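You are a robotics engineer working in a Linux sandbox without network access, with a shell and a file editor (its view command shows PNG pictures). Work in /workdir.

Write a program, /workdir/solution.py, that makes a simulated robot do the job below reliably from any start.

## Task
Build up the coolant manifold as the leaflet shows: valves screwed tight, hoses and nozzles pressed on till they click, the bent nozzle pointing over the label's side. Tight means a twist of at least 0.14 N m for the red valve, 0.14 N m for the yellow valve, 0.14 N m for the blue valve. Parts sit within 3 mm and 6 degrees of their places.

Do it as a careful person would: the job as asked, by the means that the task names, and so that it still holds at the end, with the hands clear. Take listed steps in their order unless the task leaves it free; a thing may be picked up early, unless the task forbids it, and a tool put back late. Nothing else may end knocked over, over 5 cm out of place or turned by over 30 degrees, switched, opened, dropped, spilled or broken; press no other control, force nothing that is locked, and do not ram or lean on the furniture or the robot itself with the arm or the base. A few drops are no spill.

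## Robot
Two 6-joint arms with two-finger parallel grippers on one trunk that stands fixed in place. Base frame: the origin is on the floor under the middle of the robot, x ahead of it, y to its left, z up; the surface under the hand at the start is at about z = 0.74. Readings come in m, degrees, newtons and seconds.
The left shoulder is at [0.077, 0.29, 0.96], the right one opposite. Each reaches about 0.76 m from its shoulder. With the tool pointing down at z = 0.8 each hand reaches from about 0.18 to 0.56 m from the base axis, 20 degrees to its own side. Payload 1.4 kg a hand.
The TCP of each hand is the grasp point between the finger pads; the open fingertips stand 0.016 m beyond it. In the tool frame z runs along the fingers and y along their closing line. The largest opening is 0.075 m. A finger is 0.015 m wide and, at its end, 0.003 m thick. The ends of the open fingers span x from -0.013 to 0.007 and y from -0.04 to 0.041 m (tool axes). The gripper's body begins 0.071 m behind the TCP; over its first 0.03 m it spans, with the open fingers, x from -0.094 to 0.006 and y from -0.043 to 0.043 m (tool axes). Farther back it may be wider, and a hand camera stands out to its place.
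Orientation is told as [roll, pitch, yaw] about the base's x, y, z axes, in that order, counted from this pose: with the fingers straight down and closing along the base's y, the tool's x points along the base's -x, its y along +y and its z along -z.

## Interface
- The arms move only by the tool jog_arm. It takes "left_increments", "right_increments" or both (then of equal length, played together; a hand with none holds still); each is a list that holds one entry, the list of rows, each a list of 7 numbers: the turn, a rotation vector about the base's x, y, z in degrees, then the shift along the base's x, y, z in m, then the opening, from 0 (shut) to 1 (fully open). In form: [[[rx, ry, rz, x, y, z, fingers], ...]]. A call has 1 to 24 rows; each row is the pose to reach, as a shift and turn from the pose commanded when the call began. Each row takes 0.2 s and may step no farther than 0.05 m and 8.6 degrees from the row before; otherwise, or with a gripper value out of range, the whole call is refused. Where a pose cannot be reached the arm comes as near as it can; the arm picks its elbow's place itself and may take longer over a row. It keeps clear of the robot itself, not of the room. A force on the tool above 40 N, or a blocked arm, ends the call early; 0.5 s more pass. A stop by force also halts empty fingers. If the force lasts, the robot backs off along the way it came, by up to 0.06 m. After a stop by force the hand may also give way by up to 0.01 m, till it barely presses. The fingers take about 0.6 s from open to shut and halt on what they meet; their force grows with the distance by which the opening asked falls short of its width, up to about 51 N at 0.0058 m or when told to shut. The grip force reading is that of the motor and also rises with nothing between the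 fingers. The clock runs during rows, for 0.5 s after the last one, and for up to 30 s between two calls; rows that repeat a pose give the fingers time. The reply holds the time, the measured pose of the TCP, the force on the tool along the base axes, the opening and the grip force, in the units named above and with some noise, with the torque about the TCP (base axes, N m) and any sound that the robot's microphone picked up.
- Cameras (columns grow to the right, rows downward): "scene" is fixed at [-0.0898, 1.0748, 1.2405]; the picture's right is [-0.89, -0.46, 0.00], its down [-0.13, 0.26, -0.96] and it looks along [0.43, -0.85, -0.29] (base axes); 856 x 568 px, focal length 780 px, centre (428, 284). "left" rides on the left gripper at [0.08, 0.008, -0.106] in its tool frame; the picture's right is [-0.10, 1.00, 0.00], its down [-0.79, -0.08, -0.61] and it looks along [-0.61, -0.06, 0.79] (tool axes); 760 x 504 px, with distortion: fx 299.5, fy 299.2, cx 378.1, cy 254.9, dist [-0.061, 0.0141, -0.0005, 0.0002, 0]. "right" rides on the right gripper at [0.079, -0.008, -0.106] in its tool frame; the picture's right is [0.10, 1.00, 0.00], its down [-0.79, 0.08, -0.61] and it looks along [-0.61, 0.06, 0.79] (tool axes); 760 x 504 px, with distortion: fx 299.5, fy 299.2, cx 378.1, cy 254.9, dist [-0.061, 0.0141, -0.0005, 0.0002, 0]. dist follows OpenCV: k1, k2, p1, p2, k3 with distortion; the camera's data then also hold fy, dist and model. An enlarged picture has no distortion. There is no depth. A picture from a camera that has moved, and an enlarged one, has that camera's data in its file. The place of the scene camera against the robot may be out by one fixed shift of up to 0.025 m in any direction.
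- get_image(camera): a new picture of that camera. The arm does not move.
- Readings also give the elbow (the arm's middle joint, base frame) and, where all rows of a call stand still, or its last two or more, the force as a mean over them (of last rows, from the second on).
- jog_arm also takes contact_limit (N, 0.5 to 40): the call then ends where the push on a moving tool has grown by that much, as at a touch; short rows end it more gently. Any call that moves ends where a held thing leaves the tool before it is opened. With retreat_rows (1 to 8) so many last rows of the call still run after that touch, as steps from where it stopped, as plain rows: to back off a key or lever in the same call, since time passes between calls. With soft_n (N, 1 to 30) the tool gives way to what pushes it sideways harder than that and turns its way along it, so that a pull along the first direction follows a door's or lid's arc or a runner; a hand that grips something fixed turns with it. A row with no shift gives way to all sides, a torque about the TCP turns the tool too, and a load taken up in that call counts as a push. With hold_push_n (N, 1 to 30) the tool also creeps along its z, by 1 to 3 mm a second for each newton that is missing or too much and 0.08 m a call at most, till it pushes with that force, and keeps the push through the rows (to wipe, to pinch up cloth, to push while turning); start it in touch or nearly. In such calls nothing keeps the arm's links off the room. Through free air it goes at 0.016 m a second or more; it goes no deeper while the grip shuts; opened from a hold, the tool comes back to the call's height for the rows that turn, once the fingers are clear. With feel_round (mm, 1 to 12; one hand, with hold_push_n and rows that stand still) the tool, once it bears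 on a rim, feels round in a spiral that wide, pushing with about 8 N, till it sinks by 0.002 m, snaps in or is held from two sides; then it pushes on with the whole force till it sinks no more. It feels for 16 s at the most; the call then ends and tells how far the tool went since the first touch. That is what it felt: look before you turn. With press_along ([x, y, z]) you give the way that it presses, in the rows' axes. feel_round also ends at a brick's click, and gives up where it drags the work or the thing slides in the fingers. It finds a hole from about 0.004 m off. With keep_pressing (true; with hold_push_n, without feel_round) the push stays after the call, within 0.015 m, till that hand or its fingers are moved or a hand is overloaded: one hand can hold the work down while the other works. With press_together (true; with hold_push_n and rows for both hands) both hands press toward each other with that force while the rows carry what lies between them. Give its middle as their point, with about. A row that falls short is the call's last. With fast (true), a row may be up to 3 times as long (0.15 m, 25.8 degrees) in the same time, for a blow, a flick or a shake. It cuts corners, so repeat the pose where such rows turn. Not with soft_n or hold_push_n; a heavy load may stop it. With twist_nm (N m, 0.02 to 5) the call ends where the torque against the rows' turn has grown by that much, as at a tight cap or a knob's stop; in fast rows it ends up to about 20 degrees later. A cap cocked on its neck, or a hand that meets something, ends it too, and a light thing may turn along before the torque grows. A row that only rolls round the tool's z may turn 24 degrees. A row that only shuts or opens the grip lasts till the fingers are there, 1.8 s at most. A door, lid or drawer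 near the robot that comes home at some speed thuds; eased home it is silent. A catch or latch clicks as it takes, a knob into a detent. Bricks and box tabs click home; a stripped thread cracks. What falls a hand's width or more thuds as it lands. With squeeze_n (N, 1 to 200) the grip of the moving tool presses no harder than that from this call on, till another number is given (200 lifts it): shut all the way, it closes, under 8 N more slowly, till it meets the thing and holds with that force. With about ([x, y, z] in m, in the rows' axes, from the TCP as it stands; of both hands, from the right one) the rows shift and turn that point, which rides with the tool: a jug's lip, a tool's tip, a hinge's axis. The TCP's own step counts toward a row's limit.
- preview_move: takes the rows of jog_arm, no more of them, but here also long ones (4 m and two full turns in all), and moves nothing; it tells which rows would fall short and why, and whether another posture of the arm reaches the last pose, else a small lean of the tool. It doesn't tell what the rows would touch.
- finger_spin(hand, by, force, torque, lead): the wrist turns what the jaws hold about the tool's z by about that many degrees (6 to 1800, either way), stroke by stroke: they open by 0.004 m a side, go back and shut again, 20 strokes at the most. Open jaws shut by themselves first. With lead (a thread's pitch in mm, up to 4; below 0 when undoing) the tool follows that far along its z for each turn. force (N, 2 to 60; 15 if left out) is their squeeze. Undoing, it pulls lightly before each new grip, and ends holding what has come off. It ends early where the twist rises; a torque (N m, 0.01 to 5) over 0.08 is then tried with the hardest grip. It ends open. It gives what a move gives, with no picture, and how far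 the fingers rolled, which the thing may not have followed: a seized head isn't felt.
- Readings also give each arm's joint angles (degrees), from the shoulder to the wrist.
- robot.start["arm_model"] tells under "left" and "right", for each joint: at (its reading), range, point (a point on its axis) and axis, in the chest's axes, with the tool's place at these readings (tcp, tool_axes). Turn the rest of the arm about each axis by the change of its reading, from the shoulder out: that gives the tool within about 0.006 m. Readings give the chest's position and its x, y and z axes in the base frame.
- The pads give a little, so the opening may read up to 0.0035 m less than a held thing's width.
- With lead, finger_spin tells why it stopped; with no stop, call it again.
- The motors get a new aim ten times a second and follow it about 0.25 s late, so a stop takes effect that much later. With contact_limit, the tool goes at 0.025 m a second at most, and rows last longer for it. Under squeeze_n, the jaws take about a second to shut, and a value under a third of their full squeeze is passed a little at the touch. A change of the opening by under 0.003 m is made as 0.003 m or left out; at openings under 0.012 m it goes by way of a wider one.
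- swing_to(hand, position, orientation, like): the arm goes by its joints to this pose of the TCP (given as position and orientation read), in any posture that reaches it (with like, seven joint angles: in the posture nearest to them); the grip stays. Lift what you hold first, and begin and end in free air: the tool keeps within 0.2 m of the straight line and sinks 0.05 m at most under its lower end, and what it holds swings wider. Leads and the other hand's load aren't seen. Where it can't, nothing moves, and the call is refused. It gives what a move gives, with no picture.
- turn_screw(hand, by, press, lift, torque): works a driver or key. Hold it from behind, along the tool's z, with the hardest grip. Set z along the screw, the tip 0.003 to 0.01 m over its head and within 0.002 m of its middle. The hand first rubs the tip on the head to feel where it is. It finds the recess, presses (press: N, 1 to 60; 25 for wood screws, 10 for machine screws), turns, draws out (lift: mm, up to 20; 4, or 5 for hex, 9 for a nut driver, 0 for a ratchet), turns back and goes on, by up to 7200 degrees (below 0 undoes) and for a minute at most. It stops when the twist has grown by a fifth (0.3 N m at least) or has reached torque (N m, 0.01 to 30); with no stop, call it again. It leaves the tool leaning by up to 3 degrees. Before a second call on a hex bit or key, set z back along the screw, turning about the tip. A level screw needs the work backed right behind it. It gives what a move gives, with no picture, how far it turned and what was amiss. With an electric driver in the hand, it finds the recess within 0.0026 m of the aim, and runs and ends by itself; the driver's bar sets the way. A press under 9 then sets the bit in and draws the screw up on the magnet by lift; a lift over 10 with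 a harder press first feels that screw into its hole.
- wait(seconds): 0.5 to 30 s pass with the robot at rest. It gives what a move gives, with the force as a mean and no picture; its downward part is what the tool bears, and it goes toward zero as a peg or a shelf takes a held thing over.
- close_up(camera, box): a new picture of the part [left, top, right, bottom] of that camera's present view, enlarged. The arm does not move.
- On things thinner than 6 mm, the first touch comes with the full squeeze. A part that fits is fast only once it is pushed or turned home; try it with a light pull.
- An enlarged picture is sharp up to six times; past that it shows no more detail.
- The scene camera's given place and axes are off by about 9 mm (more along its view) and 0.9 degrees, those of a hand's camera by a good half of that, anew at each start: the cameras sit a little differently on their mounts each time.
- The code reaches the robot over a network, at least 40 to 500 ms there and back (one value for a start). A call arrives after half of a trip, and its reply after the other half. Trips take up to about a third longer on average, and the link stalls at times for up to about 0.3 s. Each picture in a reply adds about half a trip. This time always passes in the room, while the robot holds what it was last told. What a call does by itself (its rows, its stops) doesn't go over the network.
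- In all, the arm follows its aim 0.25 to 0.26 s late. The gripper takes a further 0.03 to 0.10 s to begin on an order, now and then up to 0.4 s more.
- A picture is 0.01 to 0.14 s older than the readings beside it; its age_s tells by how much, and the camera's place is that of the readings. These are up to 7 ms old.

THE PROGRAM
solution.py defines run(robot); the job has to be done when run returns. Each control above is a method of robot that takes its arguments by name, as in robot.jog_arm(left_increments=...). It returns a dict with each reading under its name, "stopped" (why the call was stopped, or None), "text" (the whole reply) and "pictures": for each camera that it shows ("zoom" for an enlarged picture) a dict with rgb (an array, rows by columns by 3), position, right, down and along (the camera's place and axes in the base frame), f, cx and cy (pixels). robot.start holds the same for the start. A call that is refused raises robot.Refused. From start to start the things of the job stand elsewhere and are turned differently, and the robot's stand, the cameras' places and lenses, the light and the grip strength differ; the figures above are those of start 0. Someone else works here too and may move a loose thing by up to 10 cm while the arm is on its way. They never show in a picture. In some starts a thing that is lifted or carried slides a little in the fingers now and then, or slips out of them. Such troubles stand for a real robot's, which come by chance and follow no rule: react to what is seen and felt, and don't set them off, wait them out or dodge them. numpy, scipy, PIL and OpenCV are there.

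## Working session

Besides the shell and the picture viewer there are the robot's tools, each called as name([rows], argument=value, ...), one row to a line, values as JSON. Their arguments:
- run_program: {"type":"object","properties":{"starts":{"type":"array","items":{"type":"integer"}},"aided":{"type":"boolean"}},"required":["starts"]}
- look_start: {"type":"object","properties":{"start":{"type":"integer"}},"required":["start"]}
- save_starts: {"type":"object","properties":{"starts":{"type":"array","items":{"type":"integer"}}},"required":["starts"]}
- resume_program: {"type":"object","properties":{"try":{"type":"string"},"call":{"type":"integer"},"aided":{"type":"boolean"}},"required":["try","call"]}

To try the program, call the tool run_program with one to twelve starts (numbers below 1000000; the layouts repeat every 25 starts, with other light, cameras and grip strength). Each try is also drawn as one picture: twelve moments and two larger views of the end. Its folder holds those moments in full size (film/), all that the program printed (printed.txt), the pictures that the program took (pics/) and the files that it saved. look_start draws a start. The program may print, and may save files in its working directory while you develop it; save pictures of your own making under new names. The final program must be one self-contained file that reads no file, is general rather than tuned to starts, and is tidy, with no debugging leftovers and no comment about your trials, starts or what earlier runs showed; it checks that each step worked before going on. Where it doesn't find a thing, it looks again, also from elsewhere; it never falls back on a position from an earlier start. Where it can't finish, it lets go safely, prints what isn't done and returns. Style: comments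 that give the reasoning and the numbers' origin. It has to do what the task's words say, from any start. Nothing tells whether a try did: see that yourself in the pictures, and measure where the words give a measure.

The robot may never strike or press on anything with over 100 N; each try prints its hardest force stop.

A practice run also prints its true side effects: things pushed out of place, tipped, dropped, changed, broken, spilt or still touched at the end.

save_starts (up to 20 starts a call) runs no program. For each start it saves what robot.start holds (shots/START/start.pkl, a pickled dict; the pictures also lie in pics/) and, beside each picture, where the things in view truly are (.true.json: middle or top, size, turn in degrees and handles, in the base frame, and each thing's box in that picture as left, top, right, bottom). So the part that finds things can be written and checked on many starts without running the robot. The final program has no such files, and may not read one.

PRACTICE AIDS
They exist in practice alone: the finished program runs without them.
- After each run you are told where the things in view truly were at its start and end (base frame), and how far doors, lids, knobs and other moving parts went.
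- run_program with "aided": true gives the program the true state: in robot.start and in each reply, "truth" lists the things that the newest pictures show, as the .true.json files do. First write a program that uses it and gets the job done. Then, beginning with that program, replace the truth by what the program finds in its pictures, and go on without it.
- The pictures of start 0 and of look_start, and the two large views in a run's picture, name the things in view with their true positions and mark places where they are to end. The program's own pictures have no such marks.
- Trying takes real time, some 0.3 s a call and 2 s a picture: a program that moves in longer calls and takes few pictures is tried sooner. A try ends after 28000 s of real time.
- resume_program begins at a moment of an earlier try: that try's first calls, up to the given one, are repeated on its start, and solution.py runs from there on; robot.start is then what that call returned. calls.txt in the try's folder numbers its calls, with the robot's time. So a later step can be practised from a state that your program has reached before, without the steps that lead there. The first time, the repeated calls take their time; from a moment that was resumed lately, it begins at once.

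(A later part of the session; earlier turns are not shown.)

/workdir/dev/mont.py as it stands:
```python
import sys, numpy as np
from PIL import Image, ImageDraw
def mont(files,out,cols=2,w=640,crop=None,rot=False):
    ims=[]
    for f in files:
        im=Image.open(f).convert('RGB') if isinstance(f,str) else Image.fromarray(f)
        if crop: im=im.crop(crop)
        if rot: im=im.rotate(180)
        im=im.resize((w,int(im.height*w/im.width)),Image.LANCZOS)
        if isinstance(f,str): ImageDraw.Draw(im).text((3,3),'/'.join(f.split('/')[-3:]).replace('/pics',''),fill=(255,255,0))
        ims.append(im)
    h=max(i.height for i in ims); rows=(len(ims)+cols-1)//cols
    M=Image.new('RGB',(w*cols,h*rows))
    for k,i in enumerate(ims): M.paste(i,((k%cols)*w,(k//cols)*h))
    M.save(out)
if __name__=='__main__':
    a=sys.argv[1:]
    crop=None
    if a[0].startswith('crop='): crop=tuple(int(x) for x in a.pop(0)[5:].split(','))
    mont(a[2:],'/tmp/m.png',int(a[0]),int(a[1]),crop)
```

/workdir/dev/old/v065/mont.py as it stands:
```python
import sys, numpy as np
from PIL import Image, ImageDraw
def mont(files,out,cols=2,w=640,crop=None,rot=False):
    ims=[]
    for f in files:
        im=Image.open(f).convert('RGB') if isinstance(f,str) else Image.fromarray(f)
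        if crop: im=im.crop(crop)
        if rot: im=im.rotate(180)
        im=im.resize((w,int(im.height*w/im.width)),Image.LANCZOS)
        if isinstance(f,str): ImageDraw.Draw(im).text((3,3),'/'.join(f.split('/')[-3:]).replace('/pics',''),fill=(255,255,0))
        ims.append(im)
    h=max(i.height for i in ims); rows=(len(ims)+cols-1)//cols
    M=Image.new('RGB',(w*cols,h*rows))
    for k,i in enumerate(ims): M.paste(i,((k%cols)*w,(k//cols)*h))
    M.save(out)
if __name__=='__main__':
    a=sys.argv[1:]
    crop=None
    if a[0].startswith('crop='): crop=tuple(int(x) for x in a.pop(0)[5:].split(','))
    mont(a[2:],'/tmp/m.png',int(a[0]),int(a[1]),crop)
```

```bash
cd /workdir/dev; cat core.py; ls /workdir/runs/070_start820 | tr '\n' ' ' | cut -c1-3000
```

```text
from shapes import *
#BEGIN

# ---- Driving a soft arm --------------------------------------------------------------------------------------------------

# A joint is a spring behind dry friction: it moves only once its command leads it by BAND degrees, and by DRAG more for
# each N m of weight that it carries; the middle of that band shifts by BIAS for each N m. These come from the
# differences between commands and readings. STIFFNESS (N m a degree) is the reckoned torque over that difference.
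BAND = np.array([0.37, 0.42, 0.45, 1.15, 1.15, 0.9])
DRAG = np.array([0, 0.15, 0.125, 0, 0, 0])
BIAS = np.array([0, -0.025, -0.035, 0, -0.15, 0])
STIFFNESS = np.radians([80, 80, 80, 10, 10, 10])
# A link lies off its motor's reading: by SAG degrees for each N m over a middling load, by SLACK to the side on which
# the weight pulls, and by PLAY behind the way that it last went. These, and the links' masses (kg), are fitted to what
# the hand cameras show of fixed things from many postures.
SAG, MIDDLING_LOAD = np.array([0, 0.06, 0.04, 0.2, 0.16, 0]), np.array([0, 4, 3, 0.5, 0, 0])
SLACK = np.array([0, 0, 0, 0.09, 0.13, 0])
PLAY = 0.09
MASSES = (0.6, 1.0, 0.4, 0.9)
# Every choice of joints that move while the others stay still.
SUBSETS = np.array(list(itertools.product((0, 1), repeat=6)), float)


class Trouble(Exception):
    """A step did not work; the job goes on from what is then seen and felt."""


def rows_between(T0, poses):
    """The turns and shifts from T0 to these poses, as jog_arm takes them."""
    return np.concatenate([rotvec(poses[:, :3, :3] @ T0[:3, :3].T), poses[:, :3, 3] - T0[:3, 3]], 1)


def subdivide(hand, qs, step, turn):
    """Fill in joint angles between these, till the tool moves and turns by less than so much from one to the next."""
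    out = [qs[0]]
    for a, b in zip(qs[:-1], qs[1:]):
        n = 1
        while True:
            Q = a + np.linspace(0, 1, n + 1)[:, None] * (b - a)
            P = fk(hand, Q)[0]
            over = max(norm(np.diff(P[:, :3, 3], axis=0), axis=1).max() / step,
                       norm(rotvec(P[1:, :3, :3] @ np.swapaxes(P[:-1, :3, :3], 1, 2)), axis=1).max() / turn)
            if over < 1:
                break
            n = max(n + 1, int(n * over))
        out += list(Q[1:])
    return np.array(out)


def camera_pose(data):
    """A camera's axes come rounded, so they are made square again."""
    u, _, v = np.linalg.svd(np.array([data['right'], data['down'], data['along']]).T)
    return pose(u @ v, data['position'])


class View(Picture):
    """A picture of a hand's camera, with the arm's state when it was taken. The camera's place is worked out anew at each
    use, so that it gains from all that is learnt about the arm later."""

    def __init__(self, arm, data):
        super().__init__(data, arm.cast)
        self.arm, self.gap, self.way = arm, arm.gap, arm.way
        self.read = ik(arm.hand, camera_pose(data) @ inv(arm.read_mount))[0]

    @property
    def tool(self):
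        return true_tool(self.arm.hand, true_joints(self.read, self.way, self.arm.errors), self.arm.errors)

    @property
    def camera(self):
        return self.tool @ self.arm.mount

    @property
    def hidden(self):
        """The pixels of the hand itself, with a wider border till the fingertips have been found in the picture."""
        return silhouette(self, gripper(self.gap, 2.0 if self.arm.tips is not None else 5.0), inv(self.arm.mount))

    def onto(self, uv, z):
        """Where the rays through these pixels meet the level z."""
        C = self.camera
        d = self.ray(uv) @ C[:3, :3].T
        return C[:3, 3] + d * ((z - C[2, 3]) / np.minimum(d[..., 2], -0.02))[..., None]


def jacobian(q):
    """Axes and places of the six joints, and the places of the four links' weights; places are told from the TCP."""
    T, elbow, wrist = fk('left', q)
    a = np.radians(q)
    out = np.stack([np.cos(a[..., 0]), np.sin(a[..., 0]), 0 * a[..., 0]], -1)
    across, pitch = np.cross(UP, out), a[..., 1:4].sum(-1, keepdims=True)
    shoulder = SHOULDER['left'] + SHOULDER_OUT * out
    hand, centre = (T[..., :3, 3] + T[..., :3, :3] @ p for p in (WRIST_IN_TOOL, [-0.035, 0, -0.1]))
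    axes = np.stack([UP + 0 * out, across, across, across, np.cos(pitch) * out - np.sin(pitch) * UP, T[..., :3, 2]], -2)
    places = np.stack([shoulder - SHOULDER_OUT * out, shoulder, elbow, wrist, hand, hand], -2)
    weights = np.stack([(shoulder + elbow) / 2, (elbow + wrist) / 2, (wrist + hand) / 2, centre], -2)
    return axes, places - T[..., None, :3, 3], weights - T[..., None, :3, 3]


def gravity(q):
    """The torque (N m) of the links' weight about each joint."""
    axes, places, weights = jacobian(q)
    arms = np.cross(weights[..., None, :, :] - places[..., None, :], -UP)
    carried = np.arange(4) >= np.array([0, 0, 1, 2, 3, 3])[:, None]
    return 9.81 * (np.einsum('...jkc,...jc->...jk', arms, axes) * carried * MASSES).sum(-1)


def yielding(q, lever):
    """For a newton pressed down at this offset from the TCP: the joints' give in degrees, and that point's in mm."""
    axes, places, _ = jacobian(q)
    torque = -np.cross(axes, lever[..., None, :] - places) @ UP
    return torque / STIFFNESS, 1000 * np.radians(torque ** 2 / STIFFNESS).sum(-1)


def true_joints(read, way, errors):
    """The links' angles for these readings. An arm's 15 fixed errors are: six offsets of the readings (degrees), a turn
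    (degrees) and a shift (mm) of the camera on its mount, and a shift of the whole arm (mm)."""
    load = gravity(read)
    return read + errors[:6] + SAG * (load - MIDDLING_LOAD) + SLACK * np.tanh(load / 0.1) - PLAY * way


def true_tool(hand, q, errors):
    return shifted(fk(hand, q)[0], errors[12:] / 1000)


def true_mount(read_mount, errors):
    return read_mount @ pose(rot(errors[6:9]), errors[9:12] / 1000)


class Arm:
    """One arm. It knows its joints three ways: as commanded, as read, and as they truly are (q, and the tool's pose). load
    is the kind of part that it holds, and hold that part's pose in the tool frame."""

    def __init__(self, robot, hand, latest, both):
        self.robot, self.hand, self.latest, self.both = robot, hand, latest, both
        first = robot.start['pictures'][hand]
        self.read_mount = inv(read_pose(robot.start, hand)) @ camera_pose(first)
        self.cast = colour_cast(first['rgb'])
        self.lens = Picture(first, self.cast)
        self.errors, self.tips = np.zeros(15), None
        self.opening, self.command, self.anchored, self.clicked = 1.0, self.read, False, False
        self.load = self.hold = None
        self.band, self.bias = BAND.copy(), np.zeros(6)

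    def call(self, name, **arguments):
        """After a refusal, a stop or a row out of reach, the commanded poses are known only roughly."""
        try:
            reply = getattr(self.robot, name)(**arguments)
        except self.robot.Refused as refusal:
            self.command, self.anchored = self.read, False
            raise Trouble('%s was refused (%s)' % (name, refusal)) from refusal
        self.latest.update(reply)
        self.clicked |= any(sound in str(reply.get('heard')) for sound in ('snap', 'click'))
        if reply['stopped'] or 'out of reach' in reply['text']:
            note('STOP', reply['stopped'] or 'out of reach', self.read.round())
            for arm in self.both:
                arm.command, arm.anchored = arm.read, False
        return reply

    @property
    def read(self):
        return ik(self.hand, read_pose(self.latest, self.hand))[0]

    @property
    def q(self):
        return true_joints(self.read, self.way, self.errors)

    def friction(self, q):
        """The middle and the half width of the band within which the command moves without moving the joint."""
        load = gravity(q)
        return self.bias + BIAS * load, self.band + DRAG * np.abs(load)

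    @property
    def way(self):
        """For each joint, where the command lies in the band: 1 or -1 if it was last driven up or down."""
        read = self.read
        middle, band = self.friction(read)
        return np.clip((self.command - read - middle) / band, -1, 1)

    @property
    def tool(self):
        return self.fk(self.q)

    def fk(self, q):
        return true_tool(self.hand, q, self.errors)

    def ik(self, T, elbow=FORE_BEND):
        q, margin = ik(self.hand, shifted(T, -self.errors[12:] / 1000), elbow)
        read = q - self.errors[:6]
        return q, np.minimum(margin, np.minimum(read - LIMITS[:, 0], LIMITS[:, 1] - read).min(-1))

    def joints(self, T, point=np.zeros(3), elbow=0.0):
        """Joint angles for T. Where the wrist is at its limit the tool leans, but this point of it still gets there;
        where the elbow would be straighter than it may, the tool stays short of T, toward the shoulder."""
        low, high = LIMITS[:, 0] + 2 + np.maximum(self.errors[:6], 0), LIMITS[:, 1] - 2 + np.minimum(self.errors[:6], 0)
        goal = apply(T, point)
        for _ in range(8):
            wanted = self.ik(T, max(elbow, low[2]))[0]
            q = np.clip(wanted, low, high)
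            if np.abs(q - wanted).max() < 0.01:
                break
            T = shifted(self.fk(q), goal - apply(self.fk(q), point))
        return q

    @property
    def mount(self):
        return true_mount(self.read_mount, self.errors)

    @property
    def gap(self):
        return self.latest[self.hand + '_finger_gap']

    @property
    def force(self):
        return np.array(self.latest[self.hand + '_force'])

    def anchor(self):
        """Rows count from the last command. Where that is in doubt, swing to the present pose, which is given outright. If
        that is refused, the readings have to do till the next move."""
        if not self.anchored:
            q = np.clip(self.read + self.friction(self.read)[0], *LIMITS.T)
            T = fk(self.hand, q)[0]
            angles = Rotation.from_matrix(T[:3, :3] @ DOWN).as_euler('xyz', degrees=True)
            try:
                reply = self.call('swing_to', hand=self.hand, position=T[:3, 3].tolist(), orientation=angles.tolist(),
                                  like=robot_joints(self.hand, q))
            except Trouble:
                note('swing refused')
                return
            if not reply['stopped']:
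                self.command, self.anchored = q, True

    def play(self, commands, step=0.045, first=0, hold=0, **options):
        """Send a path of joint commands as rows, just within jog_arm's 0.05 m, 8.6 degrees and 24 rows; first and hold are
        rows that stand still before and after it. Returns whether all rows ran as told."""
        self.anchor()
        commands = np.clip(commands, LIMITS[:, 0] + 0.5, LIMITS[:, 1] - 0.5)
        path = subdivide(self.hand, [self.command] + list(commands), step, 8.2)
        path = np.concatenate([path[:1]] * first + [path] + [path[-1:]] * hold)
        poses = fk(self.hand, path)[0]
        for k in range(0, len(poses) - 1, 24):
            rows = [[*map(float, row), float(self.opening)] for row in rows_between(poses[k], poses[k + 1:k + 25])]
            self.command = path[k + len(rows)]
            reply = self.call('jog_arm', **{self.hand + '_increments': [rows]}, **options)
            lag(self, path[k + len(rows)], reply)
            if reply['stopped'] or 'out of reach' in reply['text']:
                return False
        return True

    def follow(self, qs, **options):
        """Take the true joints through these angles; each command leads by the friction that it has to overcome."""
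        self.anchor()
        start, read, way = self.q, self.read, self.way
        at, lead, commands = start, self.command - read, []
        for q in qs:
            moves = np.abs(q - at) > 0.03
            wanted = np.where(moves, np.sign(q - at), way)
            middle, band = self.friction(q)
            # A joint that goes on a short way keeps the lead that it has, which is surer than the model's.
            anew = moves & ((wanted * way < 0.6) | (np.abs(q - start) > 3) | (np.abs(lead - middle) > 2 * band))
            lead, at, way = np.where(anew, middle + wanted * band, lead), np.where(moves, q, at), wanted
            commands.append(at - (true_joints(at - self.errors[:6], way, self.errors) - at + self.errors[:6]) + lead)
        done = self.play(commands, **options)
        # The lead with which the joints have come to rest mends the model of their friction, by 15 % each time.
        miss = self.command - self.read - middle - way * band
        if done and self.anchored and options.get('hold') and np.abs(miss).max() < 1.2:
            miss = miss * (moves & (np.abs(at - start) > 1))
            self.bias = self.bias + 0.15 * miss
            self.band = np.clip(self.band + 0.15 * way * miss, 0.4 * BAND, 1.8 * BAND)
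        return done

    def line(self, T, step=0.02, **options):
        """Take the tool straight to T."""
        return self.follow([self.joints(P) for P in between(self.tool, T, step)], **options)

    def nearest(self, T, point=np.zeros(3), give=0.05):
        """Joint angles that bring this point of the tool to where T has it. A joint that has to turn back lands
        0.22 degrees off, one that goes on 0.07, so joints stay still where a small turn of the tool does as well
        (a turn counts as the way it makes at a lever of give)."""
        q, tool = self.q, self.tool
        axes, places, _ = jacobian(q)
        J = np.radians(np.c_[np.cross(axes, tool[:3, :3] @ point - places), give * axes]).T
        exact = self.joints(T, point) - q
        moves = (np.linalg.pinv(J * SUBSETS[:, None]) @ (J @ exact)) * SUBSETS
        scatter = np.where(np.sign(moves) * self.way > 0.6, 0.07, 0.22) * SUBSETS
        off = departure(self.fk(q + exact) @ pose(p=point), self.fk(q + moves) @ pose(p=point))
        cost = off ** 2 @ np.repeat([give ** 2, 1], 3) + scatter ** 2 @ (J ** 2).sum(0)
        return q + moves[cost.argmin()]

    def miss(self, T, point=np.zeros(3)):
        """How far this point of the tool is from where T has it."""
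        return apply(self.tool, point) - apply(T, point)

    def settle(self, T, tolerance, tries, point=np.zeros(3)):
        """Go the short way to T, and on till the readings agree."""
        for _ in range(tries):
            q = self.nearest(T, point)
            askew = np.degrees(norm(departure(T, self.tool)[:3]))
            if norm(self.miss(T, point)) < tolerance and askew < 1.7 or np.abs(q - self.q).max() < 0.03:
                break
            steps = 1 + int(norm(self.miss(T, point)) / 0.012)
            self.follow(np.linspace(self.q, q, steps + 1)[1:], hold=2)

    def bearing(self, T, point):
        """A function that gives the command under which this point of the tool, held at T, presses down with a force. Each
        joint is wound up by its own share, so the push is straight down, and the tool keeps its lean."""
        q = self.ik(T)[0]
        per_newton = yielding(q, T[:3, :3] @ point)[0]
        middle, band = self.friction(q)
        rest = q - (self.q - self.read) + middle
        friction = np.sign(per_newton) * band * np.minimum(1, np.abs(per_newton) / 0.1)
        return lambda force: rest + np.sign(force) * friction + force * per_newton

    def relax(self):
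        """Take back whatever the command presses with, so that the hand stays put when it lets go."""
        self.play([self.read + self.friction(self.read)[0]])

    def twist(self, point):
        """The torque that the tool meets about the vertical through this point."""
        return (np.array(self.latest[self.hand + '_torque']) + np.cross(self.tool[:3, 3] - point, self.force))[2]

    def grip(self, gap, rows=1, **options):
        """Open or shut to this gap, with the arm at rest."""
        self.opening = min(1.0, gap / 0.075)
        self.anchor()
        return self.play([self.command] * rows, **options)

    def look(self, points=None, border=0.01):
        """The whole picture, or an enlargement (sharp up to six times) of the part of it that holds these points."""
        if points is None:
            return View(self, self.call('get_image', camera=self.hand)['pictures'][self.hand])
        P = apply(inv(self.tool @ self.mount), points)
        depth = np.maximum(P[:, 2:], 0.02)
        uv, room = P[:, :2] / depth * self.lens.f + self.lens.centre, border / depth * self.lens.f
        low, high = (uv - room).min(0), (uv + room).max(0)
        half = self.lens.size / 2 * np.clip(((high - low) / self.lens.size).max(), 1 / 6, 1)
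        middle = np.clip((low + high) / 2, half, self.lens.size - half)
        box = [int(v) for v in np.r_[middle - half, middle + half]]
        return View(self, self.call('close_up', camera=self.hand, box=box)['pictures']['zoom'])
calls.txt ck_049.pkl ck_078.pkl ck_107.pkl ck_147.pkl ck_163.pkl ck_173.pkl ck_200.pkl ck_226.pkl ck_252.pkl d054_sight.pkl d081_sight.pkl d083_sight.pkl d090_held.pkl d096_held.pkl d096_seat.pkl d100_held.pkl d100_seat.pkl d105_seat.pkl d110_gauge.pkl d110_seat.pkl d113_gauge.pkl d113_seat.pkl d146_gauge.pkl d146_seat.pkl d149_sight.pkl d166_sight.pkl d172_held.pkl d176_search.pkl d178_search.pkl d180_search.pkl d182_search.pkl d184_search.pkl d186_search.pkl d190_search.pkl d192_search.pkl d194_search.pkl d196_search.pkl d198_search.pkl d200_search.pkl d203_search.pkl d205_search.pkl d207_search.pkl d209_search.pkl d211_search.pkl d213_search.pkl d216_search.pkl d218_search.pkl d220_search.pkl d222_search.pkl d224_search.pkl d226_search.pkl d229_search.pkl d231_search.pkl d233_search.pkl d235_search.pkl d237_search.pkl d239_search.pkl d242_search.pkl d244_search.pkl d246_search.pkl d248_search.pkl d250_search.pkl d252_search.pkl film film.png lags.txt out.txt pics printed.txt replies.txt solution.py v054_sight.jpg v081_sight.jpg v083_sight.jpg v090_held.jpg v096_held.jpg v096_seat.jpg v100_held.jpg v100_seat.jpg v105_seat.jpg v110_gauge.jpg v110_seat.jpg v113_gauge.jpg v113_seat.jpg v146_gauge.jpg v146_seat.jpg v149_sight.jpg v166_sight.jpg v172_held.jpg v176_search.jpg v178_search.jpg v180_search.jpg v182_search.jpg v184_search.jpg v186_search.jpg v190_search.jpg v192_search.jpg v194_search.jpg v196_search.jpg v198_search.jpg v200_search.jpg v203_search.jpg v205_search.jpg v207_search.jpg v209_search.jpg v211_search.jpg v213_search.jpg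 v216_search.jpg v218_search.jpg v220_search.jpg v222_search.jpg v224_search.jpg v226_search.jpg v229_search.jpg v231_search.jpg v233_search.jpg v235_search.jpg v237_search.jpg v239_search.jpg v242_search.jpg v244_search.jpg v246_search.jpg v248_search.jpg v250_search.jpg v252_search.jpg votes.npy 
```

```bash
cd /workdir/runs/070_start820; tail -40 out.txt | cut -c1-200; python3 /workdir/dev/mont.py 3 600 v176_search.jpg v178_search.jpg v180_search.jpg v182_search.jpg v184_search.jpg v186_search.jpg v190_search.jpg v192_search.jpg v194_search.jpg
```

```text
[146 301s]   seat 1.0 [ 3.1 -2.3  0.4 -0.3  0.1  0.6]
[146 301s] gauge [0.78 0.79 1.  ] [ 0.8 -0.3 -1.2] [ 0.  -0.1 -0.2] tilt 1.0 turn -19.3
[147 303s] next yellow valve None 15
[147 303s] aside yellow valve 0.6 1.3
[149 310s] sight yellow valve True [0.81 0.93 1.  ] [-0.9 -4.  -0.8] tilt 97 z 750.6
[149 310s] pick yellow valve left cost 0.8 gap 0.042 slant 0 lean 115 skew 0 q [-48.  56.  79.  52. -17.  66.]
[151 313s]   down [ 0.3 -0.1 -0.7]  [0.4 0.2 0.6]
[152 314s]   down [-0.8  0.9 -0.7]  [0.  0.5 0.2]
[154 317s]   down [ 0.8  0.  -0.7]  [-0.1 -0.1  0. ]
[155 318s]   shut 0.0267 0.0278 [ 0.7  0.2 -0.7] [ 0.7 -0.6  1.7]
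[156 321s] lay yellow valve [300.    80.   753.48] heading 60 q [-59.  43. 107.  40. -17.  59.]
[160 330s]   laid [ 0.2 -0.2  1.4] [-0.3  0.2 -0.8]
[163 334s] next yellow valve 2.3 27
[166 342s] sight yellow valve True [0.8  0.98 1.  ] [ 7.1  1.4 -1.1] tilt 97 z 751.9
[166 342s] pick yellow valve left cost 2.8 gap 0.036 slant 0 lean 60 skew 0 q [-15.  45. 116.  29.  36. -74.]
[167 344s]   down [ 0.1 -0.9  0.5]  [0.6 0.6 1. ]
[168 346s]   down [-2.3  0.1  0.6]  [-1.4 -0.5  1. ]
[169 347s]   down [ 0.8 -0.1  0.5]  [-0.3 -0.7  0.2]
[170 349s]   shut 0.0205 0.022 [ 0.9 -0.1  0.5] [-0.8 -0.5  1.9]
[172 351s] held yellow valve 1.0 [ 0.2 -0.  -0.  -0.7 -0.3 -0.1] gap 0.0205
[172 351s] put yellow valve [0.12] [330.]
[173 354s] STOP stopped in row 13 (left hand): the held thing left the tool; the commanded pose is now the measured one [-22.   0. 123.   4.  18. -33.]
[173 354s] TROUBLE the yellow valve is not in the fingers
[200 403s] TROUBLE the yellow valve is nowhere to be seen
[226 451s] TROUBLE the yellow valve is nowhere to be seen
[252 506s] TROUBLE the yellow valve is nowhere to be seen
[253 511s] Traceback (most recent call last):
  File "solution.py", line 2752, in run
    try: go(Rec(robot))
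         ~~^^^^^^^^^^^^
  File "solution.py", line 2770, in go
    try: J.build()
         ~~~~~~~^^
  File "solution.py", line 2634, in build
    self.fit_part(kind)
    ~~~~~~~~~~~~~^^^^^^
  File "solution.py", line 2617, in fit_part
    raise Trouble('the %s could not be fitted' % kind.name)
devsol.Trouble: the yellow valve could not be fitted
```

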